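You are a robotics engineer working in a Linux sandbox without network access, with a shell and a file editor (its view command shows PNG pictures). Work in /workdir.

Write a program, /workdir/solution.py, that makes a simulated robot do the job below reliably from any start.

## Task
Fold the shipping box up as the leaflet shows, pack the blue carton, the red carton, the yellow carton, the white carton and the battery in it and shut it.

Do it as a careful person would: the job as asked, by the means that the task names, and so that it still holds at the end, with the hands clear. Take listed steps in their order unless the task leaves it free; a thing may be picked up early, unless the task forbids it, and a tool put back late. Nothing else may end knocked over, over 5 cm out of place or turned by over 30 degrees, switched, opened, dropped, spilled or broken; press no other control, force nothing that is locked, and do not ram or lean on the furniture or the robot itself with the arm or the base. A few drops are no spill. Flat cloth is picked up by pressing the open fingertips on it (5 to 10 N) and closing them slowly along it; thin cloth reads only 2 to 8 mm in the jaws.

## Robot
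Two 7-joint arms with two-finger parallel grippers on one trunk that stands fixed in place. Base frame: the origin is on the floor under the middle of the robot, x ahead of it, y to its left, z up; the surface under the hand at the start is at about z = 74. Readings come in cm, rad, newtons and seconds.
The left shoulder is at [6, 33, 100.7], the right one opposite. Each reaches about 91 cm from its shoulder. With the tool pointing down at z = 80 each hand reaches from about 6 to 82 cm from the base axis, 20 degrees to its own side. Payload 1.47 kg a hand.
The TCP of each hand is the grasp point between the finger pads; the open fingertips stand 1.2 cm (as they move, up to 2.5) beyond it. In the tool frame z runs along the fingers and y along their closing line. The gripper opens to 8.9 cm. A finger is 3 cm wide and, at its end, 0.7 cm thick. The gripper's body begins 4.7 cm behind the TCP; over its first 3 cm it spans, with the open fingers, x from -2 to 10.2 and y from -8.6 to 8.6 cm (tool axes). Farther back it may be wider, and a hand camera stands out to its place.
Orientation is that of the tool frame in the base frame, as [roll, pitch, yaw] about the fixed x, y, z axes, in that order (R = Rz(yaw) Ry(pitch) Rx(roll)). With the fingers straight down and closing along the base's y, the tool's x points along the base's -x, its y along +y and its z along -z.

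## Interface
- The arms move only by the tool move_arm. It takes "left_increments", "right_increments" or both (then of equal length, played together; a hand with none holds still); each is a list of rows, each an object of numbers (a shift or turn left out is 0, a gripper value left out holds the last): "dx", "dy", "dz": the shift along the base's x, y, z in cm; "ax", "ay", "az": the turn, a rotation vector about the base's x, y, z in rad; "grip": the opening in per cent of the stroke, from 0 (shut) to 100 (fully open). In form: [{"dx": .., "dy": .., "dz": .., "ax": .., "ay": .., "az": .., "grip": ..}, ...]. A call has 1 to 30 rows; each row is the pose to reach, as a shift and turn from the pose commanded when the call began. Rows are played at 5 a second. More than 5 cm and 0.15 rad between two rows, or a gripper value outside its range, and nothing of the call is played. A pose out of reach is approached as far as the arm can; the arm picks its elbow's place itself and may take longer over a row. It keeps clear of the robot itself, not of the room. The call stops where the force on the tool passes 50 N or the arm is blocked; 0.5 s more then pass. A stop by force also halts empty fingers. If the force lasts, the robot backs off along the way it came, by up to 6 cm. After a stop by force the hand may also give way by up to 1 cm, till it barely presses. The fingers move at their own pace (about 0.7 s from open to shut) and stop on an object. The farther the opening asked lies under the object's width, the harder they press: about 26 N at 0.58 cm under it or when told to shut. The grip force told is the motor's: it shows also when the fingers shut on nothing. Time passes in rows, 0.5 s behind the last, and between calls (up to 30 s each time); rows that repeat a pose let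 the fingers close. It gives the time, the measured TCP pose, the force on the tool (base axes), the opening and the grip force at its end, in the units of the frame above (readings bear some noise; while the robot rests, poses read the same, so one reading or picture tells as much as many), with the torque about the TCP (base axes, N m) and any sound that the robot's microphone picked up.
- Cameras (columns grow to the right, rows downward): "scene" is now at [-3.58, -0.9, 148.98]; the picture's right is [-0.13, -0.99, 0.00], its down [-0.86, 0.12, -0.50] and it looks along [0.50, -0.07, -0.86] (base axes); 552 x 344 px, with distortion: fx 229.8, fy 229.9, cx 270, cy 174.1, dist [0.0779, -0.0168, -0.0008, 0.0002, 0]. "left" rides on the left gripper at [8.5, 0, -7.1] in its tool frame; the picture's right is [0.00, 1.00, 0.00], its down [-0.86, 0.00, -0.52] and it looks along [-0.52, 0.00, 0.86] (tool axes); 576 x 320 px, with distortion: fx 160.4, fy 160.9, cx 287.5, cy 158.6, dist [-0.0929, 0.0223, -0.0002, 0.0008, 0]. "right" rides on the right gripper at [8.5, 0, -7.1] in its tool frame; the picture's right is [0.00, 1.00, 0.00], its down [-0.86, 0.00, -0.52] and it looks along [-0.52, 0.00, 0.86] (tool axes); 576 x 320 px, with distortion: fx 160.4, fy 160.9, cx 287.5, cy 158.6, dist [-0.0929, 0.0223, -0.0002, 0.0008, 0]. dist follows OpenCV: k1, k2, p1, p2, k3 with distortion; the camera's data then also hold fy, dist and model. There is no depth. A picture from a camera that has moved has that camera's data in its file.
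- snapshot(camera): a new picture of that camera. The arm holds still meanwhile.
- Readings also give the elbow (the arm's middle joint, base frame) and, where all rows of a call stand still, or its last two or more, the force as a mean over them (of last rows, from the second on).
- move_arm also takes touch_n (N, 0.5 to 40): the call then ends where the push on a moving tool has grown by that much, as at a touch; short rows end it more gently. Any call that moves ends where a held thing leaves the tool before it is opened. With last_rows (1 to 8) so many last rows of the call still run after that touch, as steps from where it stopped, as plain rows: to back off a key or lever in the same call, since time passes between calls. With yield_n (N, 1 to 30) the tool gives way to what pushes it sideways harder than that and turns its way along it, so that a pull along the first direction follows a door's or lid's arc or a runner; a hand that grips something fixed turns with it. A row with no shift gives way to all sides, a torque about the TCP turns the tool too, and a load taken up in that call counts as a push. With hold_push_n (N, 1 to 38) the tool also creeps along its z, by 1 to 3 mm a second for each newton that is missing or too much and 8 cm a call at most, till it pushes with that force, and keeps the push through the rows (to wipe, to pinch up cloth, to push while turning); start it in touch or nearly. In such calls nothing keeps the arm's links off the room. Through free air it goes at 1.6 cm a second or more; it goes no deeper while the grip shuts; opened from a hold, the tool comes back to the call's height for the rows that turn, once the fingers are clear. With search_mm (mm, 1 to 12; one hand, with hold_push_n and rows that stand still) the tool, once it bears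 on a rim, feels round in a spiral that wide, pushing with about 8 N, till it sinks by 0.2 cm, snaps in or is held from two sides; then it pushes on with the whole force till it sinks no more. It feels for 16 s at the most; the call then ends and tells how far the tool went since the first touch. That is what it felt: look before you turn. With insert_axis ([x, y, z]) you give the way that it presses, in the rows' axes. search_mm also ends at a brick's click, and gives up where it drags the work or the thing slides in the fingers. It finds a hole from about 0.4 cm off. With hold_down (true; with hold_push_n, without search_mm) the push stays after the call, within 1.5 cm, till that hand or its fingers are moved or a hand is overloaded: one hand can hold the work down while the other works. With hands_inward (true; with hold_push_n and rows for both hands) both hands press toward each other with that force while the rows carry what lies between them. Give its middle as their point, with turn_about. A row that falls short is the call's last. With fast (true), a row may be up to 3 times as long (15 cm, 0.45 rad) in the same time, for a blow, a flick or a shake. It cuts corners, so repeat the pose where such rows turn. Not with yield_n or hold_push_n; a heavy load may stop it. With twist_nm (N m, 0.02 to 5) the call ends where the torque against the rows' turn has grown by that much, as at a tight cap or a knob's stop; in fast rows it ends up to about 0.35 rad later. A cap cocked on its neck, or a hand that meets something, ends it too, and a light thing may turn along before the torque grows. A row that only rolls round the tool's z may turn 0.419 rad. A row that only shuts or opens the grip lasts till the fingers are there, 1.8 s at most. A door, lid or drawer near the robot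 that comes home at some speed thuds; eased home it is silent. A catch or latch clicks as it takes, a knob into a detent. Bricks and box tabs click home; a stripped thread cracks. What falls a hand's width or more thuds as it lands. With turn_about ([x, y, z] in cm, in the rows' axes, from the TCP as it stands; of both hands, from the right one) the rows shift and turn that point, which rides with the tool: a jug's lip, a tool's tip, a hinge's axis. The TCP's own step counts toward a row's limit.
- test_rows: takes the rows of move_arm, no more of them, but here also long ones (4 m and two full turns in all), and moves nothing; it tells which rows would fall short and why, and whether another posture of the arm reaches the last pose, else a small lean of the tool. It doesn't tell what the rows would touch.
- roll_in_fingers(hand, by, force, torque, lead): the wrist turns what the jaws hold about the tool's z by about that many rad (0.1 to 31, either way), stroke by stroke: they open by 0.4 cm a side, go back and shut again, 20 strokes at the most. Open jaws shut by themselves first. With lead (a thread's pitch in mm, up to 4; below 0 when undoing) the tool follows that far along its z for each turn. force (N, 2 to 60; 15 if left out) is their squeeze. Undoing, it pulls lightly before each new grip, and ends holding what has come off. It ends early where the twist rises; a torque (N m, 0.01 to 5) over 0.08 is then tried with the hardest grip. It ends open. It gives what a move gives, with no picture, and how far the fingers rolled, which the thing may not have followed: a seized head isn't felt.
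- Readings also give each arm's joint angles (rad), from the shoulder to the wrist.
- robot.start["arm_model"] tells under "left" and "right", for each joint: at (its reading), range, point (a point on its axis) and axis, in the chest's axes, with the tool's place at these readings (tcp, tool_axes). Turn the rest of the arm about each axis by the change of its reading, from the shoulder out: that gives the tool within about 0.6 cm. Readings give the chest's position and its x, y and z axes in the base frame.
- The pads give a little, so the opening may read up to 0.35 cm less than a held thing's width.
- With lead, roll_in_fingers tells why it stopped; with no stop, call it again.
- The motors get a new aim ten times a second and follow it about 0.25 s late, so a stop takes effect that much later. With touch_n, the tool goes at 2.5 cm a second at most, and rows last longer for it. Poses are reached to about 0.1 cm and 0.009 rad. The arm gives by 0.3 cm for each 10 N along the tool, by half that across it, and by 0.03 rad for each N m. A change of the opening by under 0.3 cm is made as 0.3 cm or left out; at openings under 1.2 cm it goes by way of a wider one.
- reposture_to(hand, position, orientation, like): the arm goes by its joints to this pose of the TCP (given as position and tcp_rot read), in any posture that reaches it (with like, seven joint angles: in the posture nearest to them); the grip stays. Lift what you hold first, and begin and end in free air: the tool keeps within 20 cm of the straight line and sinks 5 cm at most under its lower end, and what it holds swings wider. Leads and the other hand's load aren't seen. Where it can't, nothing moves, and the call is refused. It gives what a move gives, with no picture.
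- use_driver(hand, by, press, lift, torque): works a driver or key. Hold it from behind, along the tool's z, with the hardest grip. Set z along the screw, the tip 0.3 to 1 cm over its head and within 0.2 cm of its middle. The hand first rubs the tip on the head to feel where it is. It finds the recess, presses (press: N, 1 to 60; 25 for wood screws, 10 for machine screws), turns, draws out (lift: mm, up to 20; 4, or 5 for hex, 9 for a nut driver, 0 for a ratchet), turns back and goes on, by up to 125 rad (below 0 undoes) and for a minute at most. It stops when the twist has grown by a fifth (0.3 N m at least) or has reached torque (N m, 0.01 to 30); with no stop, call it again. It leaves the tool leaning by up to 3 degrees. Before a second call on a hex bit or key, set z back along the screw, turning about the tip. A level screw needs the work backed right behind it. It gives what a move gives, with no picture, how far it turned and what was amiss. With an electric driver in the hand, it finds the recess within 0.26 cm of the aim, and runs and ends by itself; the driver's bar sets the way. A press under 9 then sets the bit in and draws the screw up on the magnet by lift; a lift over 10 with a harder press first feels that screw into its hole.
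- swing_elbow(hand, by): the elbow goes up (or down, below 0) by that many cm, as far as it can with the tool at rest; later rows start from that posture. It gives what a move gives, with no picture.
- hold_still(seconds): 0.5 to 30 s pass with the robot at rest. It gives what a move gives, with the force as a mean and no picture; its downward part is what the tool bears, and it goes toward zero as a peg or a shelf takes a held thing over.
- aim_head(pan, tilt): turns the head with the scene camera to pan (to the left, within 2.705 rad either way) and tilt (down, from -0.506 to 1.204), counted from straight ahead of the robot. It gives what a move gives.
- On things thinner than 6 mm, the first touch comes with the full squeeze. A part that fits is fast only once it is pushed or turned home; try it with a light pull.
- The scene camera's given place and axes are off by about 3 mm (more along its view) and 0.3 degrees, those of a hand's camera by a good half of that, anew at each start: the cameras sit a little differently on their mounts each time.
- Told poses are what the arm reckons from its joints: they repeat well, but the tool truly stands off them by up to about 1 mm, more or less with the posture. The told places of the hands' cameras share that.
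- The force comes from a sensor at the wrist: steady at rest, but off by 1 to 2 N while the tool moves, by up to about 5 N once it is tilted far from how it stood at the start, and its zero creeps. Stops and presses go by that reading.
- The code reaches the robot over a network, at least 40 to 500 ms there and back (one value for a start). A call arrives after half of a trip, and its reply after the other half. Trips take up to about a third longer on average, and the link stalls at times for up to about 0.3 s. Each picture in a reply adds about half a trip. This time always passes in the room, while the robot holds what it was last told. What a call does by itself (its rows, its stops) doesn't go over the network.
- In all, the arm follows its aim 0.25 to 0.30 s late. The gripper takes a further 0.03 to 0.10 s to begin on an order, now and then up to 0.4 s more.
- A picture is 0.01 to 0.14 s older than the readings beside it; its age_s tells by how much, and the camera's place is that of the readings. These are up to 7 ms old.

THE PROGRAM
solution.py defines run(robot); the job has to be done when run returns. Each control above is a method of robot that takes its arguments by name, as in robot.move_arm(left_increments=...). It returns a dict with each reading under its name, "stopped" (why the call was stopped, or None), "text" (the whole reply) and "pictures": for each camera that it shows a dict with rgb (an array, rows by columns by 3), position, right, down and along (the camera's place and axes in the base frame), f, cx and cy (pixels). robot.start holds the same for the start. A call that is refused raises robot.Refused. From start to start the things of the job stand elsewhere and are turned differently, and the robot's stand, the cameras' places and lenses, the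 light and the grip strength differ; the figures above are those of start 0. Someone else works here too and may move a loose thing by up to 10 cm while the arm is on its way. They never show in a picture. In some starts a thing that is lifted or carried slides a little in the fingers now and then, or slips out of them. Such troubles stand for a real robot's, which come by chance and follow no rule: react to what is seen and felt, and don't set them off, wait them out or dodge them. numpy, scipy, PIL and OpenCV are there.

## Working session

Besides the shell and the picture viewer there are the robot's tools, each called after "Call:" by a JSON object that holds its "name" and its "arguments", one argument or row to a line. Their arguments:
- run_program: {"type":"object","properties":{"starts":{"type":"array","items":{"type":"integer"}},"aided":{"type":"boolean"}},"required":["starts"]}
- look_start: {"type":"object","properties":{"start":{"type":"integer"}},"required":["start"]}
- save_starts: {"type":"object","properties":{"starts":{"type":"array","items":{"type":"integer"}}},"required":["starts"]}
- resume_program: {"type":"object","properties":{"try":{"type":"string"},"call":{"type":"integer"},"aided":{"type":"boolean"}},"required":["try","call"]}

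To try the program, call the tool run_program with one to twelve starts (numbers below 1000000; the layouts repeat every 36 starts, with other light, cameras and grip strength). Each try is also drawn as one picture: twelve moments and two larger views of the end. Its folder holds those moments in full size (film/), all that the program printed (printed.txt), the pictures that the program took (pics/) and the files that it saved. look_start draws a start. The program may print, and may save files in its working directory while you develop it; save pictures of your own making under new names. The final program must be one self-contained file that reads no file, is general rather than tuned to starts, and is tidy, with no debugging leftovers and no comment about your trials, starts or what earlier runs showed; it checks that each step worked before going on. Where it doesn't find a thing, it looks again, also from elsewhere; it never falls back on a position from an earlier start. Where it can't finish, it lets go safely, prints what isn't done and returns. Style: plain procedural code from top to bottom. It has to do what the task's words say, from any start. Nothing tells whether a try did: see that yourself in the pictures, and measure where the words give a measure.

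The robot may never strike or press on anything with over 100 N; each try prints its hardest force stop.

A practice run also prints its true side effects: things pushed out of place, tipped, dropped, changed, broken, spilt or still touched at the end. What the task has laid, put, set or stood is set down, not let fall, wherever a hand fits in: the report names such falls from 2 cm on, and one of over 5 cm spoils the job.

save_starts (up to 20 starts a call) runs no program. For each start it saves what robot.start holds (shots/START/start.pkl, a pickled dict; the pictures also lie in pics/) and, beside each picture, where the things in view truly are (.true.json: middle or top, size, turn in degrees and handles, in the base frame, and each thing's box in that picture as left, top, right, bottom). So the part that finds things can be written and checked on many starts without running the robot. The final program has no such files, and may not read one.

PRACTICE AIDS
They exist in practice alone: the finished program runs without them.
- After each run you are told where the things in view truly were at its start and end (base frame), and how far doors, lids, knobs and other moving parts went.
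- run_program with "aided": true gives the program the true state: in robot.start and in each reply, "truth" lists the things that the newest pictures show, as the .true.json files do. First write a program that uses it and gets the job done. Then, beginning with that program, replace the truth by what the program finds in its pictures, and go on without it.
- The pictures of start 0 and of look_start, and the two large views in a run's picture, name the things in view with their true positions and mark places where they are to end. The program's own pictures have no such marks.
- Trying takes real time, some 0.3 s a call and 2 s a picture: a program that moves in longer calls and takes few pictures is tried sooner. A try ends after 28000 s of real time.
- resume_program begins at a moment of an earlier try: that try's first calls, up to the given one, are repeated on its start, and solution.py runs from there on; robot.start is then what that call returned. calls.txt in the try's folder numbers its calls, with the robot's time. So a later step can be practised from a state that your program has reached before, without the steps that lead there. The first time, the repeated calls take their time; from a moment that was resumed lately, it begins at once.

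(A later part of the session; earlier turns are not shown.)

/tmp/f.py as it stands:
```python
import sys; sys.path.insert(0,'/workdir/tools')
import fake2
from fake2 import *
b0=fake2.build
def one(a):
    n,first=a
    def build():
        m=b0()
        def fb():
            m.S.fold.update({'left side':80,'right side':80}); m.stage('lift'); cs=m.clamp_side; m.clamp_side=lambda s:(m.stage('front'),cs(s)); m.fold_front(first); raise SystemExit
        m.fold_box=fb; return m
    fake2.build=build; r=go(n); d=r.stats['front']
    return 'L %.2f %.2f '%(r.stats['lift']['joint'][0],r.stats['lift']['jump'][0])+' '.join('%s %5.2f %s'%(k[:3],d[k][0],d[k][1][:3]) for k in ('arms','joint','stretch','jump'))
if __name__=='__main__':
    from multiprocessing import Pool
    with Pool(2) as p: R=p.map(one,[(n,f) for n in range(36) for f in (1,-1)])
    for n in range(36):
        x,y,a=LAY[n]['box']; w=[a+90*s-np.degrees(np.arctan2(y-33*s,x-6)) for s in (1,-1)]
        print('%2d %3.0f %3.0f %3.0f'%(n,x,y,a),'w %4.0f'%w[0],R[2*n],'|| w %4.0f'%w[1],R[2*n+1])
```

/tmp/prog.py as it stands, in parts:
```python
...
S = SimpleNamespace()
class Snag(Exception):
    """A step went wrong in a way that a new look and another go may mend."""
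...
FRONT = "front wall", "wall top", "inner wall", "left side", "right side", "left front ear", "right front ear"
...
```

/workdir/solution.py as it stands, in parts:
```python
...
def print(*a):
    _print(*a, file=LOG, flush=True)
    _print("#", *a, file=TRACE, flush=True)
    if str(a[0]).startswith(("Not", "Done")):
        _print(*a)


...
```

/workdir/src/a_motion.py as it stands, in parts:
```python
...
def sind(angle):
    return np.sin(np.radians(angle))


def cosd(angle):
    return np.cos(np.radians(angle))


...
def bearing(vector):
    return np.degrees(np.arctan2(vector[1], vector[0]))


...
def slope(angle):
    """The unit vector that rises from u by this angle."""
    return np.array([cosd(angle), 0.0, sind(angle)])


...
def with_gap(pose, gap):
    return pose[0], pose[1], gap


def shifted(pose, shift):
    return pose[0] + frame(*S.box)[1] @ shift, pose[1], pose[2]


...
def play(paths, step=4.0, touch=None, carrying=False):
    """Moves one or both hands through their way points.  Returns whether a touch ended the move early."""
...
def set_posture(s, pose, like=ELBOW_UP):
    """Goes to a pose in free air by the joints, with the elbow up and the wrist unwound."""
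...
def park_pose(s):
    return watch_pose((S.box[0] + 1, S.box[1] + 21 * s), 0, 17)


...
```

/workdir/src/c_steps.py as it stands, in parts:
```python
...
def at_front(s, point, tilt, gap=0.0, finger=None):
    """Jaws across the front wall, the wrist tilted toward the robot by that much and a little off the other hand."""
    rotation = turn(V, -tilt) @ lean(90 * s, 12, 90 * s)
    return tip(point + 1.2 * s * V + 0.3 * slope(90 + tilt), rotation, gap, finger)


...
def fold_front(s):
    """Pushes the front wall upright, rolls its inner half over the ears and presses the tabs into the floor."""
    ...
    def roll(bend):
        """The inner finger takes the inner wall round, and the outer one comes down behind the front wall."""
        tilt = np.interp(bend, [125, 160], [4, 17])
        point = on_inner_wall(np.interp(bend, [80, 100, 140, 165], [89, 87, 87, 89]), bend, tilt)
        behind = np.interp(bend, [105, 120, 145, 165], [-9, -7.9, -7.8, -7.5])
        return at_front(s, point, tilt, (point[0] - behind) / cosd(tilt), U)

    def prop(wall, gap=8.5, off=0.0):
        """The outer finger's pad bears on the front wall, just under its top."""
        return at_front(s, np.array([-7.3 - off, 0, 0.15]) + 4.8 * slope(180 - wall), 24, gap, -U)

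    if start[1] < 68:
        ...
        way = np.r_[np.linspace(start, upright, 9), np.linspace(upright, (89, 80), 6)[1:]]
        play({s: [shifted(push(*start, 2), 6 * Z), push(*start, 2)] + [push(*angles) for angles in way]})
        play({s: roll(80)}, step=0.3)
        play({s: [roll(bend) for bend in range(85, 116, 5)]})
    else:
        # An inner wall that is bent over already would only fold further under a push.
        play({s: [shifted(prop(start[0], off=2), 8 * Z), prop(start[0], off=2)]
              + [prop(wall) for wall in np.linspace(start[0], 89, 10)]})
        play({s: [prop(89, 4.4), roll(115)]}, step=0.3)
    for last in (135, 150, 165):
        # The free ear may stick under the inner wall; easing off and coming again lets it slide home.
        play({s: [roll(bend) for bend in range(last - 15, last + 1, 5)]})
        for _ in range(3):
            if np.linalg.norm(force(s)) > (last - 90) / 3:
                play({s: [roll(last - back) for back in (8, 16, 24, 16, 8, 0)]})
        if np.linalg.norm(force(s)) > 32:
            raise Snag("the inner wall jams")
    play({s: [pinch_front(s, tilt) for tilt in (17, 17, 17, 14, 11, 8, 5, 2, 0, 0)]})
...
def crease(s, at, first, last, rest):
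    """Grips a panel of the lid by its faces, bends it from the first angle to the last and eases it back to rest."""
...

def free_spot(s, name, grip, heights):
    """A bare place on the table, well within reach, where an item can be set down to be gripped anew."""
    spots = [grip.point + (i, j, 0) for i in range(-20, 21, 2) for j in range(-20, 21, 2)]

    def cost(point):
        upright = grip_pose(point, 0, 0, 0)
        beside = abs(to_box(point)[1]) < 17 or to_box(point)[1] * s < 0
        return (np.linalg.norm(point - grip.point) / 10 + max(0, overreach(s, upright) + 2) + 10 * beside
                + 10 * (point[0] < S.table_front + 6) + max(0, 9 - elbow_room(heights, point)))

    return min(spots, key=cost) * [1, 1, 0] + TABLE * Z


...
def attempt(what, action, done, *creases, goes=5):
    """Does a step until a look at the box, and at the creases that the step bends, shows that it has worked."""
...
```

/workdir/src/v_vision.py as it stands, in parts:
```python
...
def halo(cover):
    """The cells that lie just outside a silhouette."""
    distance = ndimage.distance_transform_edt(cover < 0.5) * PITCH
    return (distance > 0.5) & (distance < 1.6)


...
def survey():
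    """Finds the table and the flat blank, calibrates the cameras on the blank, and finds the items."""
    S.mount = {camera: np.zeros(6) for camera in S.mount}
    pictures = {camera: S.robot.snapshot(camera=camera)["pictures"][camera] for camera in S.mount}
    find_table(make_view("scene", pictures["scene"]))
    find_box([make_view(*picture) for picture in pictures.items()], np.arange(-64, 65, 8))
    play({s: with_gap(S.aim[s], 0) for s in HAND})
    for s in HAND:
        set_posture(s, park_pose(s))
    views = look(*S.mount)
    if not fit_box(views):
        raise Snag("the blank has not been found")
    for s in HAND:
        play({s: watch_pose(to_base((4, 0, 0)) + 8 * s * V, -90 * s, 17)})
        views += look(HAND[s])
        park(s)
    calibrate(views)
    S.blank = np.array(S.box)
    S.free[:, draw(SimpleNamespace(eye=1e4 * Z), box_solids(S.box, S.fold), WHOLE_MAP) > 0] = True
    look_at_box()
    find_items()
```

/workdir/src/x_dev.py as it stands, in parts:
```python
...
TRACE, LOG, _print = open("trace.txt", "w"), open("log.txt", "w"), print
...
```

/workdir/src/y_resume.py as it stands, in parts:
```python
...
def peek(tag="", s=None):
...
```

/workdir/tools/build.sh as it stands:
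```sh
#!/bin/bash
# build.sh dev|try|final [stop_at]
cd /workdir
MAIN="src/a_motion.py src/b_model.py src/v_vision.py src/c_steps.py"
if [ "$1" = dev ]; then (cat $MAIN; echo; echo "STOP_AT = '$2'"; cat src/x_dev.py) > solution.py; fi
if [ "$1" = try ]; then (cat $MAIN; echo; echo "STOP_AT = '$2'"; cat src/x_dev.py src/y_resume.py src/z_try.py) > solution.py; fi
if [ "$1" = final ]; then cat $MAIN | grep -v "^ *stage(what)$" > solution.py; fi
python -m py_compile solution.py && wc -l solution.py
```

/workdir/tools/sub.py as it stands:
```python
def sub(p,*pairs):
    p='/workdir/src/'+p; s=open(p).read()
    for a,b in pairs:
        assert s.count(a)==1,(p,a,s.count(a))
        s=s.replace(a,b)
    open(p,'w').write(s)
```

Call:
{"name": "resume_program", "arguments": {
  "try": "081_start75",
  "call": 225,
  "aided": true
}}

```text
start 75: the program ran to its end; ended at 695 s after 137 calls; force stops 0; side effects: none; picture: runs/082_start75/film.png
truly, at the start (base frame, cm): shipping box middle [48.2, -8.1, 74.1], turned -99.0 degrees; carton middle [56.0, -26.7, 75.0], turned 4.0 degrees; shipping box inside top [48.3, -8.1, 74.3], turned -99.0 degrees; carton middle [42.1, 18.5, 75.0], turned 32.0 degrees; carton middle [42.7, -28.3, 74.9], turned -96.0 degrees; carton middle [62.8, 13.5, 75.0], turned 139.0 degrees; battery middle [70.1, 9.9, 74.8], turned 95.0 degrees; polish bottle middle [44.2, 32.0, 78.4], turned -90.0 degrees; shipping box left front ear middle [40.4, 4.9, 74.1], turned to -0.0 degrees (shut 90.0, open 0.0); shipping box left side middle [50.0, 3.3, 74.1], turned to 0.0 degrees (shut 90.0, open 0.0); pick tin middle [37.2, 35.5, 75.4], turned -90.0 degrees; oil bottle middle [44.2, 38.5, 77.8], turned -90.0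 degrees; shipping box left back ear middle [59.4, 1.8, 74.1], turned to 0.0 degrees (shut 90.0, open 0.0); shipping box right front ear middle [36.7, -17.9, 74.1], turned to -0.0 degrees (shut 90.0, open 0.0); shipping box right side middle [46.3, -19.5, 74.1], turned to 0.0 degrees (shut 90.0, open 0.0); shipping box front wall middle [38.7, -6.5, 74.1], turned to -0.0 degrees (shut 90.0, open 0.0)
truly, at the end (base frame, cm): shipping box inside top [42.1, 0.4, 74.3], turned -90.0 degrees; polish bottle middle [44.2, 32.0, 78.4], turned -90.0 degrees; shipping box right lid wing middle [42.2, -8.4, 76.9], turned to 87.8 degrees (shut 90.0, open 0.0); shipping box left lid wing middle [42.3, 9.2, 76.9], turned to 87.8 degrees (shut 90.0, open 0.0); shipping box right side middle [41.9, -8.7, 76.6], turned to 90.0 degrees (shut 90.0, open 0.0); shipping box left side middle [42.0, 9.6, 76.6], turned to 89.9 degrees (shut 90.0, open 0.0); pick tin middle [37.2, 35.5, 75.4], turned -90.0 degrees; oil bottle middle [44.2, 38.5, 77.8], turned -90.0 degrees; shipping box lid middle [42.5, 0.4, 78.7], turned to 92.8 degrees (shut 90.0, open 0.0); shipping box wall top middle [35.1, 0.4, 79.0], turned to 76.9 degrees (shut 90.0, open 0.0); shipping box inner wall middle [35.5, 0.4, 76.7], turned to 102.1 degrees (shut 90.0, open 0.0); shipping box back wall middle [49.1, 0.4, 76.6], turned to 89.0 degrees (shut 90.0, open 0.0); shipping box front wall middle [34.8, 0.4, 76.6], turned to 89.6 degrees (shut 90.0, open 0.0); lube bottle middle [44.2, 44.5, 77.0], turned -90.0 degrees; duster middle [59.8, 36.1, 76.0], its own corners [[53.4, 43.3, 76.8], [58.5, 35.3, 74.1], [56.8, 30.9, 75.9], [65.0, 44.0, 74.1]], 26% lying open; fret eraser middle [37.2, 43.5, 75.5], turned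 0.0 degrees
truly, parts that move: shipping box left front ear turns from 90 (shut) to 0 (open) degrees: -0 at the start, -11.2 to 169.3 on the way, 89.6 at the end; shipping box left side turns from 90 (shut) to 0 (open) degrees: 0 at the start, 0 to 139.9 on the way, 89.9 at the end; shipping box left back ear turns from 90 (shut) to 0 (open) degrees: 0 at the start, -11.1 to 166.2 on the way, 95.3 at the end; shipping box right front ear turns from 90 (shut) to 0 (open) degrees: -0 at the start, -13 to 168.8 on the way, 89.6 at the end; shipping box right side turns from 90 (shut) to 0 (open) degrees: 0 at the start, 0 to 140.8 on the way, 90 at the end; shipping box front wall turns from 90 (shut) to 0 (open) degrees: -0 at the start, -0 to 91.2 on the way, 89.6 at the end; shipping box wall top turns from 90 (shut) to 0 (open) degrees: -0 at the start, -0 to 85.2 on the way, 76.9 at the end; shipping box inner wall turns from 90 (shut) to 0 (open) degrees: 0 at the start, 0 to 124.4 on the way, 102.1 at the end
snag: the item does not go down at its place
{'red carton': (np.float64(42.0855359887797), np.float64(18.63371311336652), np.float64(32.42387617728404), (8.8, 3.0, 2.1)), 'yellow carton': (np.float64(42.69188036390445), np.float64(-28.375375281108887), np.float64(85.18835461340025), (5.8, 2.4, 1.8)), 'white carton': (np.float64(62.99924876791327), np.float64(13.661576009752883), np.float64(138.70539720822134), (5.2, 2.7, 2.0)), 'battery': (np.float64(70.32378375677071), np.float64(9.900560781848274), np.float64(97.64772762013517), (4.8, 2.6, 1.7)), 'blue carton': (np.float64(56.22968570380494), np.float64(-26.899173037306745), np.float64(4.228556846781973), (8.8, 3.0, 2.1))} {'blue carton'}
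Done
```

```bash
cd /workdir; cat runs/082_start75/log.txt | cut -c1-200 | head -70; cat > src/z_try.py <<'E'


def trial():
    global pinch_front
    real = pinch_front
    count = [0]

    def broken(s, tilt):
        global pinch_front
        pinch_front = real
        raise Snag("test jam")
    pinch_front = broken
    first, front = S.holder[0] * -1, FRONT[:3]
    attempt("locking the front wall", lambda: fold_front(first), locked, front)
    peek("end")
    _print("Done", S.clicks)
E
tools/res.sh 081_start75 114
```

```text
== put back test  (call 0, t=456)
   L1 blue carton [ 14.2 -19.2] 4 blu:0.0/-0
   L2 blue carton [ 14.1 -19.3] 4 blu:0.2/0
   L3 box 41.8 -7.5 0 err -0.00 0.07 0.3 bw=40 flap=63 llw=57 rlw=57
== packing the items  (call 20, t=489)
   L4 blue carton [ 14.3 -19.4] 5 blu:0.1/1
   L5 blue carton [ 14.  -19.5] 3 blu:0.2/-0
   L6 blue carton [ 0.2 -5.6] -0 blu:0.4/-0
   L7 box 41.8 -7.6 0 err -0.03 0.00 0.4 bw=40 flap=63 llw=57 rlw=57
== packing the items  (call 36, t=516)
   L8 red carton [ 0.5 26.2] 32 red:0.1/0
   L9 red carton [ 0.3 26.1] 31 red:0.2/-0
   L10 red carton [0.2 5.5] -0 red:0.2/0
   L11 box 41.8 -7.6 0 err -0.04 -0.00 0.4 bw=40 flap=62 llw=57 rlw=57
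== packing the items  (call 52, t=542)
   L12 yellow carton [  0.8 -20.8] 84 yel:0.1/1
   L13 yellow carton [  0.9 -20.8] 84 yel:0.2/1
   L14 yellow carton [ 1.1 -0.2] -88 yel:0.3/2
   L15 box 41.8 -7.6 0 err -0.03 -0.00 0.4 bw=40 flap=63 llw=57 rlw=57
== packing the items  (call 68, t=570)
   L16 white carton [21.2 21. ] -42 whi:0.1/-1
   L17 white carton [21.3 21. ] -38 whi:0.1/3
   L18 white carton [-2.8  0.2] 88 whi:0.2/-2
   L19 box 41.8 -7.6 0 err -0.01 -0.02 0.5 bw=40 flap=63 llw=57 rlw=57
== packing the items  (call 84, t=598)
   L20 battery [28.4 17.3] -86 bat:0.0/-1
   L21 battery [28.7 17.2] -84 bat:0.3/1
   L22 battery [5.  0.4] 88 bat:0.2/-1
   L23 box 41.8 -7.6 0 err -0.02 -0.01 0.4 bw=40 flap=63 llw=57 rlw=57
== squaring the box  (call 100, t=628)
   L24 box 41.9 -7.5 0 err -0.01 0.06 0.2 bw=40 flap=63 llw=57 rlw=58
   L25 box 42.7 0.4 0 err -0.09 -0.02 0.0 bw=40 flap=62 llw=57 rlw=58
== lowering the wings into the box  (call 112, t=648)
   L26 box 42.3 0.4 1 err 0.07 -0.01 -0.3 bw=91 l=59 flap=62 llw=90 rlw=93(90) yel:0.7/2
== tucking in the flap  (call 123, t=667)
   L27 box 42.0 0.4 -0  bw=89 llw=90 rlw=93(88)
1858 solution.py
```

Call:
{"name": "resume_program", "arguments": {
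  "try": "081_start75",
  "call": 114,
  "aided": true
}}

```text
start 75: the program ran to its end; ended at 352 s after 65 calls; force stops 0; side effects: none; picture: runs/083_start75/film.png
truly, at the start (base frame, cm): shipping box middle [48.2, -8.1, 74.1], turned -99.0 degrees; carton middle [56.0, -26.7, 75.0], turned 4.0 degrees; shipping box inside top [48.3, -8.1, 74.3], turned -99.0 degrees; carton middle [42.1, 18.5, 75.0], turned 32.0 degrees; carton middle [42.7, -28.3, 74.9], turned -96.0 degrees; carton middle [62.8, 13.5, 75.0], turned 139.0 degrees; battery middle [70.1, 9.9, 74.8], turned 95.0 degrees; polish bottle middle [44.2, 32.0, 78.4], turned -90.0 degrees; shipping box left front ear middle [40.4, 4.9, 74.1], turned to -0.0 degrees (shut 90.0, open 0.0); shipping box left side middle [50.0, 3.3, 74.1], turned to 0.0 degrees (shut 90.0, open 0.0); pick tin middle [37.2, 35.5, 75.4], turned -90.0 degrees; oil bottle middle [44.2, 38.5, 77.8], turned -90.0 degrees; shipping box left back ear middle [59.4, 1.8, 74.1], turned to 0.0 degrees (shut 90.0, open 0.0); shipping box right front ear middle [36.7, -17.9, 74.1], turned to -0.0 degrees (shut 90.0, open 0.0); shipping box right side middle [46.3, -19.5, 74.1], turned to 0.0 degrees (shut 90.0, open 0.0); shipping box front wall middle [38.7, -6.5, 74.1], turned to -0.0 degrees (shut 90.0, open 0.0)
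truly, at the end (base frame, cm): shipping box middle [47.8, -7.9, 74.2], turned -99.0 degrees; carton middle [56.0, -26.7, 75.0], turned 4.0 degrees; shipping box inside top [47.9, -7.9, 74.3], turned -99.0 degrees; carton middle [42.1, 18.5, 75.0], turned 32.0 degrees; carton middle [42.7, -28.3, 74.9], turned -96.0 degrees; carton middle [62.8, 13.5, 75.0], turned 139.0 degrees; battery middle [70.1, 9.9, 74.8], turned 95.0 degrees; shipping box left side middle [49.1, 1.2, 76.6], turned to 90.4 degrees (shut 90.0, open 0.0); shipping box right side middle [46.4, -16.9, 76.6], turned to 91.5 degrees (shut 90.0, open 0.0); shipping box right back ear middle [55.8, -18.3, 76.6], turned to -0.7 degrees (shut 90.0, open 0.0); shipping box left back ear middle [58.5, -0.2, 76.6], turned to -0.4 degrees (shut 90.0, open 0.0); polish bottle middle [44.2, 32.0, 78.4], turned -90.0 degrees; shipping box wall top middle [41.0, -6.9, 79.0], turned to 84.5 degrees (shut 90.0, open 0.0); shipping box right lid wing middle [64.9, -21.1, 74.2], turned to 0.6 degrees (shut 90.0, open 0.0); shipping box inner wall middle [41.4, -6.9, 76.7], turned to 94.6 degrees (shut 90.0, open 0.0); shipping box front wall middle [40.6, -6.8, 76.6], turned to 89.4 degrees (shut 90.0, open 0.0)
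truly, parts that move: shipping box left front ear turns from 90 (shut) to 0 (open) degrees: -0 at the start, -11.2 to 169.3 on the way, 89.6 at the end; shipping box left side turns from 90 (shut) to 0 (open) degrees: 0 at the start, 0 to 139.9 on the way, 90.4 at the end; shipping box left back ear turns from 90 (shut) to 0 (open) degrees: 0 at the start, -11.1 to 0.1 on the way, -0.4 at the end; shipping box right front ear turns from 90 (shut) to 0 (open) degrees: -0 at the start, -13 to 168.8 on the way, 89.6 at the end; shipping box right side turns from 90 (shut) to 0 (open) degrees: 0 at the start, 0 to 140.8 on the way, 91.5 at the end; shipping box front wall turns from 90 (shut) to 0 (open) degrees: -0 at the start, -0 to 91.2 on the way, 89.4 at the end; shipping box wall top turns from 90 (shut) to 0 (open) degrees: -0 at the start, -0 to 85.8 on the way, 84.5 at the end; shipping box inner wall turns from 90 (shut) to 0 (open) degrees: 0 at the start, 0 to 134 on the way, 94.6 at the end
end fw89 wt84 iw95 s90/92 enan/nan d[ 0.1 -0.  -0.3]
Done 2
```

```bash
cd /workdir; cat runs/083_start75/log.txt | cut -c1-200; tools/build.sh final; cp solution.py /tmp/final_a.py; grep -n "stage\|truth\|pickle" solution.py; python - <<'P'
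import ast,re
src=open('/workdir/solution.py').read()
t=ast.parse(src)
names=[n.name for n in t.body if isinstance(n,(ast.FunctionDef,ast.ClassDef))]
for n in t.body:
    if isinstance(n,ast.Assign):
        for x in ast.walk(n.targets[0]):
            if isinstance(x,ast.Name): names.append(x.id)
for n in names:
    if len(re.findall(r'\b'+n+r'\b',src))<2: print("unused",n)
# unused locals
for f in ast.walk(t):
    if isinstance(f,ast.FunctionDef):
        st={x.id for x in ast.walk(f) if isinstance(x,ast.Name) and isinstance(x.ctx,ast.Store)}|{a.arg for a in f.args.args}
        ld={x.id for x in ast.walk(f) if isinstance(x,ast.Name) and isinstance(x.ctx,ast.Load)}
        if st-ld-{'_'}: print(f.name, st-ld-{'_'})
print(max(len(l) for l in src.split('\n')), sum(len(l)>120 for l in src.split('\n')))
P
```

```text
== locking the front wall  (call 0, t=223)
locking the front wall: test jam
   L1 box 47.6 -8.0 -9 err -0.02 -0.06 0.0 fw=49 iw=75 ls=81 lfe=99(88) rs=84
== locking the front wall  (call 13, t=250)
   L2 box 47.6 -8.0 -9 err 0.02 -0.09 -0.2 fw=49 iw=76 ls=81 lfe=99(88) rs=91
locking the front wall: the inner wall is not down against the front wall
   L3 box 47.6 -7.9 -9 err -0.00 -0.01 -0.1 fw=49 iw=75 ls=82 lfe=99(89) rs=84
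== locking the front wall  (call 33, t=294)
   L4 box 47.7 -7.9 -9 err 0.10 0.02 -0.1 fw=48 iw=75 ls=81 lfe=99(89) rs=91
   NOTE c44 fold_front: stopped in row 8 (left hand): the held thing left the tool
   NOTE c55 shear_front: heard: click, click
   L5 box 47.7 -7.8 -9 err -0.12 0.05 0.3
1689 solution.py
unused run
look {'free'}
free_spot {'name'}
124 8
```

```bash
cd /workdir; cat runs/083_start75/trace.txt | cut -c1-230 | sed 's/ q\[[^]]*\]//g'; awk 'length>120 {print FILENAME": "FNR": "$0}' src/a_motion.py src/b_model.py src/v_vision.py src/c_steps.py
```

```text
# == locking the front wall  (call 0, t=223)
c1 t229 fold_front/1139 [-3.7  1.2  6.8] g0.00 F[-2.5  0.3  3.9] | [ 2.5 -9.1  0.9] g0.32 F[0.3 0.  6.4]
c2 t232 fold_front/1140 [-6.2  1.2  6.6] g5.28 F[-0.5  0.1  3.6] | [ 2.5 -9.1  0.9] g0.32 F[0.9 0.3 5.8]
c3 t234 fold_front/1141 [-5.8  1.2  4.8] g4.41 F[-0.2 -0.1  4.8] | [ 2.5 -9.1  0.9] g0.32 F[0.4 0.4 5.9]
c4 t235 fold_front/1149 [-5.9  1.2  3.7] g3.45 F[ 1.  -0.3  3.8] | [ 2.5 -9.1  0.9] g0.32 F[0.2 0.1 6. ]
c5 t237 fold_front/1149 [-6.   1.2  3.4] g2.87 F[ 3.9 -0.6  6.2] | [ 2.5 -9.1  0.9] g0.32 F[-0.1  0.6  6. ]
c6 t238 fold_front/1149 [-6.2  1.1  3.4] g2.35 F[ 2.3  0.8 11.2] | [ 2.5 -9.1  0.9] g0.32 F[-0.2 -0.   6.8]
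# locking the front wall: test jam
c7 t241 back_off/1613 [-9.5  3.1 11.1] g4.32 F[-0.1 -0.3  0.4] | [ 2.4 -9.   0.9] g0.29 F[-0.4  0.4  6.5]
c8 t244 back_off/1613 [-9.5  3.  11.1] g4.32 F[-0.2 -0.2  0.2] | [ 2.3 -8.9  9.5] g2.29 F[-0.2 -0.3  0.4]
c9 t249 park/264 [-2.3 20.9 16.9] g0.00 F[-0.1 -0.3  0.3] | [  4.2 -20.6  17. ] g0.00 F[-0.5  0.3  0.1]
c10 t250 recover/1596 [-2.4 20.9 16.9] g0.00 F[-0.1 -0.4  0.2] | [  4.5 -20.6  17. ] g0.00 F[-0.2  0.4  0.5]
#    L1 box 47.6 -8.0 -9 err -0.02 -0.06 0.0 fw=49 iw=75 ls=81 lfe=99(88) rs=84
# == locking the front wall  (call 13, t=250)
c14 t254 hold_side/862 [-2.2 20.8 17. ] g0.00 F[-0.2 -0.3  0.4] | [ 2.6 -9.8  6. ] g4.61 F[-0.4  0.1  0.3]
c15 t256 hold_side/863 [-2.2 20.8 17. ] g0.00 F[-0.2 -0.2  0.4] | [ 2.6 -9.9  3.5] g4.61 F[-0.4 -0.1  0.5]
c16 t259 hold_side/865 [-2.2 20.8 17. ] g0.00 F[-0.3 -0.2  0.4] | [ 2.6 -9.1  0.9] g0.29 F[-1.9 -0.8  6.1]
#    L2 box 47.6 -8.0 -9 err 0.02 -0.09 -0.2 fw=49 iw=76 ls=81 lfe=99(88) rs=91
c19 t266 fold_front/1144 [-3.8  1.2  7. ] g8.61 F[-2.1 -0.   0.7] | [ 2.7 -9.1  0.9] g0.32 F[-0.7 -0.4  5.7]
c20 t269 fold_front/1146 [-5.9  1.2  5.2] g4.73 F[-1.8  2.2 10. ] | [ 2.7 -9.1  0.9] g0.32 F[0.5 0.1 4.9]
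c21 t271 fold_front/1149 [-6.   1.1  4.2] g4.47 F[-1.   1.1  8.8] | [ 2.7 -9.1  0.9] g0.32 F[ 1.  -0.   5.7]
c22 t272 fold_front/1149 [-6.   1.1  4. ] g4.35 F[ 1.7  1.2 12.5] | [ 2.7 -9.   0.9] g0.29 F[1.2 0.4 5.6]
c23 t274 fold_front/1149 [-6.1  1.1  3.8] g4.32 F[ 4.9  1.5 13.8] | [ 2.7 -9.   0.9] g0.29 F[0.5 0.1 5.8]
c24 t276 fold_front/1155 [-6.1  1.1  3.2] g4.41 F[3.5 0.4 9.9] | [ 2.7 -9.   0.9] g0.32 F[-0.9  0.7  7.8]
c25 t279 shear_front/1106 [-6.3  1.1  3.1] g4.47 F[ 3.3 -0.3  8.5] | [ 2.6 -9.   0.9] g0.32 F[-3.4 -0.4  8.9]
c26 t281 shear_front/1106 [-6.3  1.1  3. ] g4.44 F[ 3.7 -0.5  8.5] | [ 2.6 -9.   0.9] g0.32 F[-2.5 -0.   5.7]
# locking the front wall: the inner wall is not down against the front wall
c27 t284 back_off/1613 [-6.9  3.1 11.5] g6.41 F[-0.1 -0.3  0.1] | [ 2.6 -9.   0.9] g0.29 F[-1.1  0.5  6.6]
c28 t287 back_off/1613 [-6.9  3.1 11.5] g6.41 F[-0.1 -0.4  0.3] | [ 2.6 -9.   9.5] g2.29 F[-0.1 -0.5  0.4]
c29 t292 park/264 [-2.4 20.9 17. ] g0.00 F[ 0.1 -0.4  0.4] | [  4.4 -20.6  17. ] g0.00 F[-0.3  0.4  0.1]
c30 t294 recover/1596 [-2.4 20.9 17. ] g0.00 F[-0.1 -0.4  0.3] | [  4.4 -20.6  17.1] g0.00 F[-0.4  0.5  0.3]
#    L3 box 47.6 -7.9 -9 err -0.00 -0.01 -0.1 fw=49 iw=75 ls=82 lfe=99(89) rs=84
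# == locking the front wall  (call 33, t=294)
c34 t298 hold_side/862 [-2.3 20.8 17. ] g0.00 F[-0.2 -0.3  0.4] | [ 2.5 -9.8  6. ] g4.61 F[-0.5 -0.1  0.5]
c35 t300 hold_side/863 [-2.3 20.8 17. ] g0.00 F[-0.1 -0.2  0.5] | [ 2.6 -9.8  3.5] g4.61 F[-0.6  0.2  0.8]
c36 t303 hold_side/865 [-2.4 20.8 17. ] g0.00 F[-0.1 -0.2  0.4] | [ 2.6 -9.1  1. ] g0.29 F[-4.  -2.1 10. ]
#    L4 box 47.7 -7.9 -9 err 0.10 0.02 -0.1 fw=48 iw=75 ls=81 lfe=99(89) rs=91
c39 t310 fold_front/1144 [-3.8  1.2  7. ] g8.61 F[-2.  -0.   0.3] | [ 2.6 -9.1  0.9] g0.29 F[-1.6 -0.1  8.2]
c40 t313 fold_front/1146 [-5.9  1.2  5.1] g4.73 F[-1.1  2.4  9. ] | [ 2.6 -9.1  0.9] g0.32 F[-0.7 -0.2  7.9]
c41 t315 fold_front/1149 [-6.   1.2  4.2] g4.41 F[0.  2.2 9.8] | [ 2.7 -9.1  0.9] g0.32 F[ 0.7 -0.1  7.1]
c42 t317 fold_front/1149 [-6.1  1.1  3.8] g3.45 F[-0.2  1.  10.7] | [ 2.6 -9.1  0.9] g0.29 F[-0.6  0.1  9. ]
c43 t319 fold_front/1149 [-6.3  1.2  3.8] g2.99 F[-0.7  2.6 17.6] | [ 2.6 -9.1  0.9] g0.29 F[0.9 0.8 5. ]
#    NOTE c44 fold_front: stopped in row 8 (left hand): the held thing left the tool
c44 t322 fold_front/1155 [-6.5  1.1  2.8] g1.59 F[-0.5  0.   0.2] | [ 2.6 -9.1  1. ] g0.29 F[-0.2  0.2  1.1]
c45 t323 play/225 [-6.5  1.1  2.8] g1.51 F[0.7 0.2 8.6] | [ 2.6 -9.1  1. ] g0.29 F[-1.7 -0.8  9. ]
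c46 t324 fold_front/1155 [-6.6  1.1  2.7] g1.39 F[0.3 1.3 7.1] | [ 2.6 -9.1  1. ] g0.29 F[-1.9 -0.8  9.2]
c47 t326 shear_front/1106 [-6.8  1.1  2.5] g0.99 F[-0.2 -0.6  4.8] | [ 2.6 -9.1  1. ] g0.29 F[ 0.8 -0.1  7.4]
c48 t331 seat_tabs/1170 [-6.8  1.1  2.5] g0.93 F[-1.1 -0.5  4.7] | [-6.6 -6.5  5.6] g0.00 F[-3.7  0.   6.6]
c49 t332 seat_tabs/1177 [-6.7  1.1  2.4] g0.93 F[-0.4 -0.8  4.5] | [-6.5 -6.5  5.5] g0.00 F[-5.8 -1.4 13.5]
c50 t333 seat_tabs/1177 [-6.7  1.1  2.4] g0.93 F[ 0.3 -1.1  3.8] | [-6.5 -6.5  5.5] g0.00 F[-8.4 -3.1 23.5]
c51 t334 seat_tabs/1177 [-6.7  1.1  2.4] g0.93 F[ 0.3 -0.2  3.7] | [-6.4 -6.5  5.5] g0.00 F[-10.6  -4.2  28.4]
c52 t335 seat_tabs/1177 [-6.7  1.1  2.4] g0.93 F[ 0.7 -0.5  3.4] | [-6.4 -6.4  5.5] g0.00 F[-11.2  -4.8  31.2]
c53 t337 shear_front/1106 [-6.7  1.2  2.3] g0.96 F[ 2.1 -0.5  1.2] | [-6.3 -6.4  5.4] g0.00 F[-8.2 -3.1 27.2]
c54 t338 seat_tabs/1177 [-6.7  1.2  2.3] g0.96 F[ 3.3 -1.4  0.5] | [-6.3 -6.4  5.4] g0.00 F[-10.3  -2.7  32.5]
#    NOTE c55 shear_front: heard: click, click
c55 t340 shear_front/1106 [-6.7  1.2  2.2] g0.96 F[ 4.1 -1.8  0.2] | [-6.3 -6.4  5.2] g0.00 F[-8.7 -2.  29.5]
c56 t342 seat_tabs/1180 [-6.7  1.2  2.2] g0.96 F[-3.1  4.1 16. ] | [-6.3 -6.4  5.2] g0.00 F[-7.3 -2.  27.9]
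c57 t344 seat_tabs/1181 [-6.8  1.2 10.2] g3.04 F[-0.1 -0.2  0.1] | [-6.2 -6.4  5.2] g0.00 F[-6.5 -1.7 27.6]
c58 t346 seat_tabs/1182 [-6.8  1.2 10.2] g3.04 F[ 0.  -0.1  0.2] | [-6.6 -6.5  9. ] g0.00 F[-1.6  1.3  0.6]
c59 t350 park/264 [-2.2 20.9 17. ] g0.00 F[-0.2 -0.3  0.5] | [  4.3 -20.5  17.1] g0.00 F[-0.6  0.4  0. ]
#    L5 box 47.7 -7.8 -9 err -0.12 0.05 0.3
src/a_motion.py: 82:     """Origin and axes of a thing on the table.  A tilt tips the box over its front edge, or (below 0) the lid's crease."""
src/a_motion.py: 248:     """Fingertips that high over a point of the table (base frame), the camera looking down at that bearing from them."""
src/b_model.py: 27:             panels[f"{side} {name}"] = parent, (crease[0], crease[1] * s), out * s, [(u, v * s) for u, v in outline][::s]
src/v_vision.py: 47:     balls += [(point, radius) for a, b, radius in zip(joints, joints[1:], (10, 9, 6)) for point in np.linspace(a, b, 12)]
src/v_vision.py: 207:     return [(seen[cells] == value).sum() / max(1, cells.sum()) for cells in (cover > 0.5, halo(cover)) for value in (1, -1)]
src/c_steps.py: 223:     """Raises the front wall by its free edge.  If it lies flat, the box is tipped back so that a pad gets under that."""
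src/c_steps.py: 345:     play({s: [with_gap(shifted(pinch, -0.5 * Z), 1.3)] * 2 + [with_gap(pinch, 3.1), with_gap(shifted(pinch, 8 * Z), 3.1)]})
src/c_steps.py: 464:         span = width * cosd(off) + size[1] * sind(off) if lengthwise else width / cosd(off) + 2.9 * sind(off) / cosd(off)
```

```bash
cd /workdir/tools; cat > /tmp/e.py <<'E'
from sub import sub
sub('c_steps.py',
('''    def prop(wall, gap=8.5, off=0.0):
        """The outer finger's pad bears on the front wall, just under its top."""
        return at_front(s, np.array([-7.3 - off, 0, 0.15]) + 4.8 * slope(180 - wall), 24, gap, -U)
''','''    def prop(wall, tilt=24, gap=8.5, off=0.0):
        """The outer finger's pad bears on the front wall, just under its top."""
        return at_front(s, np.array([-7.3 - off, 0, 0.15]) + 4.8 * slope(180 - wall), tilt, gap, -U)
'''),
('''        play({s: [prop(89, 4.4), roll(115)]}, step=0.3)
''','''        play({s: [prop(89, 38), prop(89, 38, 4.2), prop(89, 20, 3.9), roll(115)]}, step=0.6)
'''),
('def free_spot(s, name, grip, heights):','def free_spot(s, grip, heights):'),
('free_spot(s, name, grip, heights)\n','free_spot(s, grip, heights)\n'),
('''    """Raises the front wall by its free edge.  If it lies flat, the box is tipped back so that a pad gets under that."""''',
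 '''    """Raises the front wall by its free edge.  If it lies flat, the box is tipped back to get a pad under that."""'''),
('''    play({s: [with_gap(shifted(pinch, -0.5 * Z), 1.3)] * 2 + [with_gap(pinch, 3.1), with_gap(shifted(pinch, 8 * Z), 3.1)]})
''','''    play({s: [with_gap(shifted(pinch, z * Z), gap) for z, gap in ((-0.5, 1.3), (-0.5, 1.3), (0, 3.1), (8, 3.1))]})
'''),
('''        span = width * cosd(off) + size[1] * sind(off) if lengthwise else width / cosd(off) + 2.9 * sind(off) / cosd(off)
''','''        span = width * cosd(off) + size[1] * sind(off) if lengthwise else (width + 2.9 * sind(off)) / cosd(off)
'''))
sub('a_motion.py',
('''"""Origin and axes of a thing on the table.  A tilt tips the box over its front edge, or (below 0) the lid's crease."""''',
 '''"""Origin and axes of the box.  A tilt tips it over its front edge, or (below 0) over the lid's crease."""'''),
('''"""Fingertips that high over a point of the table (base frame), the camera looking down at that bearing from them."""''',
 '''"""Fingertips that high over a point of the table (base frame), the camera looking down at that bearing."""'''),
('''            set_posture(s, park_pose(s))
''','''            set_posture(s, park_pose(s))

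'''))
sub('b_model.py',
('''            panels[f"{side} {name}"] = parent, (crease[0], crease[1] * s), out * s, [(u, v * s) for u, v in outline][::s]
''','''            mirrored = [(u, v * s) for u, v in outline][::s]
            panels[f"{side} {name}"] = parent, (crease[0], crease[1] * s), out * s, mirrored
'''))
sub('v_vision.py',
('''    balls += [(point, radius) for a, b, radius in zip(joints, joints[1:], (10, 9, 6)) for point in np.linspace(a, b, 12)]
''','''    for start, end, radius in zip(joints, joints[1:], (10, 9, 6)):
        balls += [(point, radius) for point in np.linspace(start, end, 12)]
'''),
('''    return [(seen[cells] == value).sum() / max(1, cells.sum()) for cells in (cover > 0.5, halo(cover)) for value in (1, -1)]
''','''    return [(seen[cells] == value).sum() / max(1, cells.sum())
            for cells in (cover > 0.5, halo(cover)) for value in (1, -1)]
'''))
E
PYTHONPATH=. python /tmp/e.py; cd ..; tail -c 200 src/b_model.py | cat -A | tail -3; head -3 src/v_vision.py | cat -A; tools/res.sh 081_start75 114
```

```text
    """The distance from a point to the nearest thing."""$
    taken = map_cells(heights[0])[heights[1] > 0]$
    return np.linalg.norm(taken - point[:2], axis=1).min() if len(taken) else np.inf$
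$
# ---------------------------------------------------------------- pictures as maps of the table$
$
1862 solution.py
```

Call:
{"name": "resume_program", "arguments": {
  "try": "081_start75",
  "call": 114,
  "aided": true
}}

```text
start 75: the program ran to its end; ended at 306 s after 44 calls; force stops 0; side effects: none; picture: runs/084_start75/film.png
truly, at the start (base frame, cm): shipping box middle [48.2, -8.1, 74.1], turned -99.0 degrees; carton middle [56.0, -26.7, 75.0], turned 4.0 degrees; shipping box inside top [48.3, -8.1, 74.3], turned -99.0 degrees; carton middle [42.1, 18.5, 75.0], turned 32.0 degrees; carton middle [42.7, -28.3, 74.9], turned -96.0 degrees; carton middle [62.8, 13.5, 75.0], turned 139.0 degrees; battery middle [70.1, 9.9, 74.8], turned 95.0 degrees; polish bottle middle [44.2, 32.0, 78.4], turned -90.0 degrees; shipping box left front ear middle [40.4, 4.9, 74.1], turned to -0.0 degrees (shut 90.0, open 0.0); shipping box left side middle [50.0, 3.3, 74.1], turned to 0.0 degrees (shut 90.0, open 0.0); pick tin middle [37.2, 35.5, 75.4], turned -90.0 degrees; oil bottle middle [44.2, 38.5, 77.8], turned -90.0 degrees; shipping box left back ear middle [59.4, 1.8, 74.1], turned to 0.0 degrees (shut 90.0, open 0.0); shipping box right front ear middle [36.7, -17.9, 74.1], turned to -0.0 degrees (shut 90.0, open 0.0); shipping box right side middle [46.3, -19.5, 74.1], turned to 0.0 degrees (shut 90.0, open 0.0); shipping box front wall middle [38.7, -6.5, 74.1], turned to -0.0 degrees (shut 90.0, open 0.0)
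truly, at the end (base frame, cm): shipping box middle [47.6, -7.9, 74.2], turned -98.0 degrees; carton middle [56.0, -26.7, 75.0], turned 4.0 degrees; shipping box inside top [47.7, -7.9, 74.3], turned -98.0 degrees; carton middle [42.1, 18.5, 75.0], turned 32.0 degrees; carton middle [42.7, -28.3, 74.9], turned -96.0 degrees; carton middle [62.8, 13.5, 75.0], turned 139.0 degrees; battery middle [70.1, 9.9, 74.8], turned 95.0 degrees; shipping box left side middle [48.9, 1.2, 76.6], turned to 89.8 degrees (shut 90.0, open 0.0); shipping box right side middle [46.3, -16.9, 76.6], turned to 91.5 degrees (shut 90.0, open 0.0); shipping box right back ear middle [55.7, -18.3, 76.6], turned to -0.8 degrees (shut 90.0, open 0.0); shipping box left back ear middle [58.3, -0.1, 76.6], turned to -0.4 degrees (shut 90.0, open 0.0); polish bottle middle [44.2, 32.0, 78.4], turned -90.0 degrees; shipping box wall top middle [40.8, -6.9, 79.0], turned to 85.7 degrees (shut 90.0, open 0.0); shipping box inner wall middle [41.2, -6.9, 76.6], turned to 93.4 degrees (shut 90.0, open 0.0); shipping box right lid wing middle [64.8, -21.0, 74.2], turned to 0.7 degrees (shut 90.0, open 0.0); shipping box front wall middle [40.5, -6.8, 76.6], turned to 89.4 degrees (shut 90.0, open 0.0)
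truly, parts that move: shipping box left front ear turns from 90 (shut) to 0 (open) degrees: -0 at the start, -0 to 98 on the way, 89.6 at the end; shipping box left side turns from 90 (shut) to 0 (open) degrees: 0 at the start, 0 to 89.8 on the way, 89.8 at the end; shipping box left back ear turns from 90 (shut) to 0 (open) degrees: 0 at the start, -0.4 to 0 on the way, -0.4 at the end; shipping box right front ear turns from 90 (shut) to 0 (open) degrees: -0 at the start, -0 to 107.3 on the way, 89.6 at the end; shipping box right side turns from 90 (shut) to 0 (open) degrees: 0 at the start, 0 to 91.5 on the way, 91.5 at the end; shipping box front wall turns from 90 (shut) to 0 (open) degrees: -0 at the start, -0 to 91.2 on the way, 89.4 at the end; shipping box right back ear turns from 90 (shut) to 0 (open) degrees: -0.8 at the start, -0.8 to -0.8 on the way, -0.8 at the end; shipping box back wall turns from 90 (shut) to 0 (open) degrees: 0.1 at the start, -0.4 to 0.1 on the way, -0 at the end
end fw89 wt86 iw93 s90/92 enan/nan d[ 0.1 -0.1  0.3]
Done 2
```

```bash
cd /workdir; cat runs/084_start75/trace.txt | cut -c1-230 | sed 's/ q\[[^]]*\]//g' | sed -n '14,60p' | cut -c1-130
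```

```text
# == locking the front wall  (call 13, t=252)
c14 t256 hold_side/866 [-2.3 20.8 17. ] g0.00 F[-0.2 -0.2  0.2] | [ 2.5 -9.7  6. ] g4.64 F[-0.6  0.   0.5]
c15 t257 hold_side/867 [-2.2 20.8 17. ] g0.00 F[-0.1 -0.2  0.4] | [ 2.5 -9.8  3.5] g4.64 F[-0.2  0.2  0.9]
c16 t260 hold_side/869 [-2.3 20.8 17. ] g0.00 F[-0.1 -0.3  0.5] | [ 2.6 -9.2  0.9] g0.29 F[-3.2 -1.8  9. ]
#    L2 box 47.6 -8.0 -9 err 0.11 0.03 0.3 fw=48 iw=77 ls=81 lfe=99(88) rs=91
c19 t267 fold_front/1148 [-3.8  1.1  7. ] g8.61 F[-2.   0.1  0.9] | [ 2.6 -9.1  0.9] g0.29 F[-1.7 -1.   8.5]
c20 t270 fold_front/1150 [-6.2  1.2  4.6] g4.44 F[-0.4  0.4  2.8] | [ 2.7 -9.1  0.8] g0.32 F[ 0.4 -0.4  7.9]
c21 t272 fold_front/1153 [-6.   1.2  3.8] g3.48 F[ 3.  -0.3  3.2] | [ 2.6 -9.1  0.9] g0.29 F[-0.5 -0.4  8.1]
c22 t273 fold_front/1153 [-6.2  1.1  3.2] g2.75 F[4.  0.  3.3] | [ 2.6 -9.   0.9] g0.32 F[-1.6 -0.2  9.6]
c23 t274 fold_front/1153 [-6.6  1.1  3. ] g1.83 F[ 4.  -1.1  4.3] | [ 2.5 -9.   0.9] g0.32 F[-2.1 -0.2  9.6]
c24 t277 fold_front/1159 [-6.9  1.1  2.7] g1.07 F[-2.   2.3 12. ] | [ 2.6 -9.   0.9] g0.32 F[-1.4  0.1  7.4]
c25 t279 shear_front/1110 [-6.8  1.1  2.6] g0.93 F[ 1.5 -0.4  6.2] | [ 2.7 -9.1  0.9] g0.29 F[-0.1 -0.5  7.2]
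c26 t284 seat_tabs/1174 [-6.8  1.1  2.6] g0.93 F[ 0.7 -0.3  6.7] | [-6.6 -6.5  5.6] g0.00 F[-3.5 -0.5  6.5]
c27 t285 seat_tabs/1181 [-6.8  1.1  2.6] g0.93 F[ 1.4 -0.3  6.1] | [-6.5 -6.5  5.5] g0.00 F[-6.2 -1.6 14.1]
c28 t286 seat_tabs/1181 [-6.8  1.1  2.6] g0.93 F[ 1.8 -0.6  5.8] | [-6.5 -6.5  5.5] g0.00 F[-10.2  -3.3  24.2]
c29 t287 seat_tabs/1181 [-6.8  1.1  2.6] g0.93 F[ 2.  -0.5  5.7] | [-6.5 -6.5  5.5] g0.00 F[-11.9  -4.1  29.8]
c30 t288 seat_tabs/1181 [-6.8  1.1  2.6] g0.93 F[ 2.2 -0.7  5.2] | [-6.5 -6.5  5.5] g0.00 F[-13.1  -4.5  32.4]
c31 t290 shear_front/1110 [-6.8  1.1  2.4] g0.96 F[ 2.6 -0.3  4. ] | [-6.4 -6.5  5.4] g0.00 F[-9.6 -3.4 28. ]
c32 t291 seat_tabs/1181 [-6.8  1.1  2.4] g0.96 F[ 2.9 -0.2  3.9] | [-6.4 -6.5  5.4] g0.00 F[-9.3 -4.1 30.7]
c33 t292 seat_tabs/1181 [-6.8  1.1  2.4] g0.96 F[ 2.8 -0.2  3.6] | [-6.4 -6.5  5.4] g0.00 F[-10.3  -4.4  33.3]
#    NOTE c34 shear_front: heard: click, click
c34 t294 shear_front/1110 [-6.8  1.1  2.3] g0.96 F[ 3.8 -1.5  0.9] | [-6.3 -6.5  5.2] g0.00 F[-7.7 -3.8 29.5]
c35 t296 seat_tabs/1184 [-6.8  1.1  2.3] g0.96 F[-4.4  4.  17. ] | [-6.3 -6.5  5.2] g0.00 F[-6.9 -3.7 28.5]
c36 t298 seat_tabs/1185 [-6.9  1.2 10.2] g3.04 F[-0.1 -0.1  0.1] | [-6.3 -6.4  5.2] g0.00 F[-6.5 -3.1 28. ]
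c37 t300 seat_tabs/1186 [-6.9  1.2 10.2] g3.04 F[-0.1 -0.2  0.1] | [-6.6 -6.6  8.9] g0.00 F[-1.9  1.1  0.4]
c38 t304 park/264 [-2.2 20.8 16.9] g0.00 F[-0.1 -0.2  0.4] | [  4.2 -20.6  17. ] g0.00 F[-0.4  0.2  0. ]
#    L3 box 47.5 -7.8 -8 err -0.10 0.09 -0.3
```

```bash
cd /workdir; for f in b_model v_vision; do tail -c 1 src/$f.py | xxd | head -1; echo >> src/$f.py; done; tools/build.sh final; grep -n -B3 "^# ------" solution.py | grep -v "^--" | cut -c1-90; cp solution.py /tmp/final_b.py
```

```text
1695 solution.py
46-    """The job cannot be finished."""
47-
48-
49:# ---------------------------------------------------------------- geometry
137-    return np.hypot(along, np.sqrt(arm @ arm - along ** 2) - 7.6) - 62.5
138-
139-
140:# ---------------------------------------------------------------- readings and motion
271-            set_posture(s, park_pose(s))
272-
273-
274:# ---------------------------------------------------------------- the box as panels a
353-        S.items[name] = (*to_base(point)[:2], place[2] + skew, S.items[name][3])
354-
355-
356:# ---------------------------------------------------------------- what stands in the 
401-    return np.linalg.norm(taken - point[:2], axis=1).min() if len(taken) else np.inf
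402-
403-
404:# ---------------------------------------------------------------- pictures as maps of
611-            for cells in (cover > 0.5, halo(cover)) for value in (1, -1)]
612-
613-
614:# ---------------------------------------------------------------- looking
841-    find_items()
842-
843-
844:# ---------------------------------------------------------------- holding and moving 
977-    move_box(*place)
978-
979-
980:# ---------------------------------------------------------------- folding
1269-        look_at_box()
1270-
1271-
1272:# ---------------------------------------------------------------- packing
1507-        raise Snag(f"the {name} is not where it was set down")
1508-
1509-
1510:# ---------------------------------------------------------------- shutting
1574-    S.fold.update({"lid": 90, "lid flap": 90})
1575-
1576-
1577:# ---------------------------------------------------------------- the job
bash: xxd: command not found
bash: xxd: command not found
```

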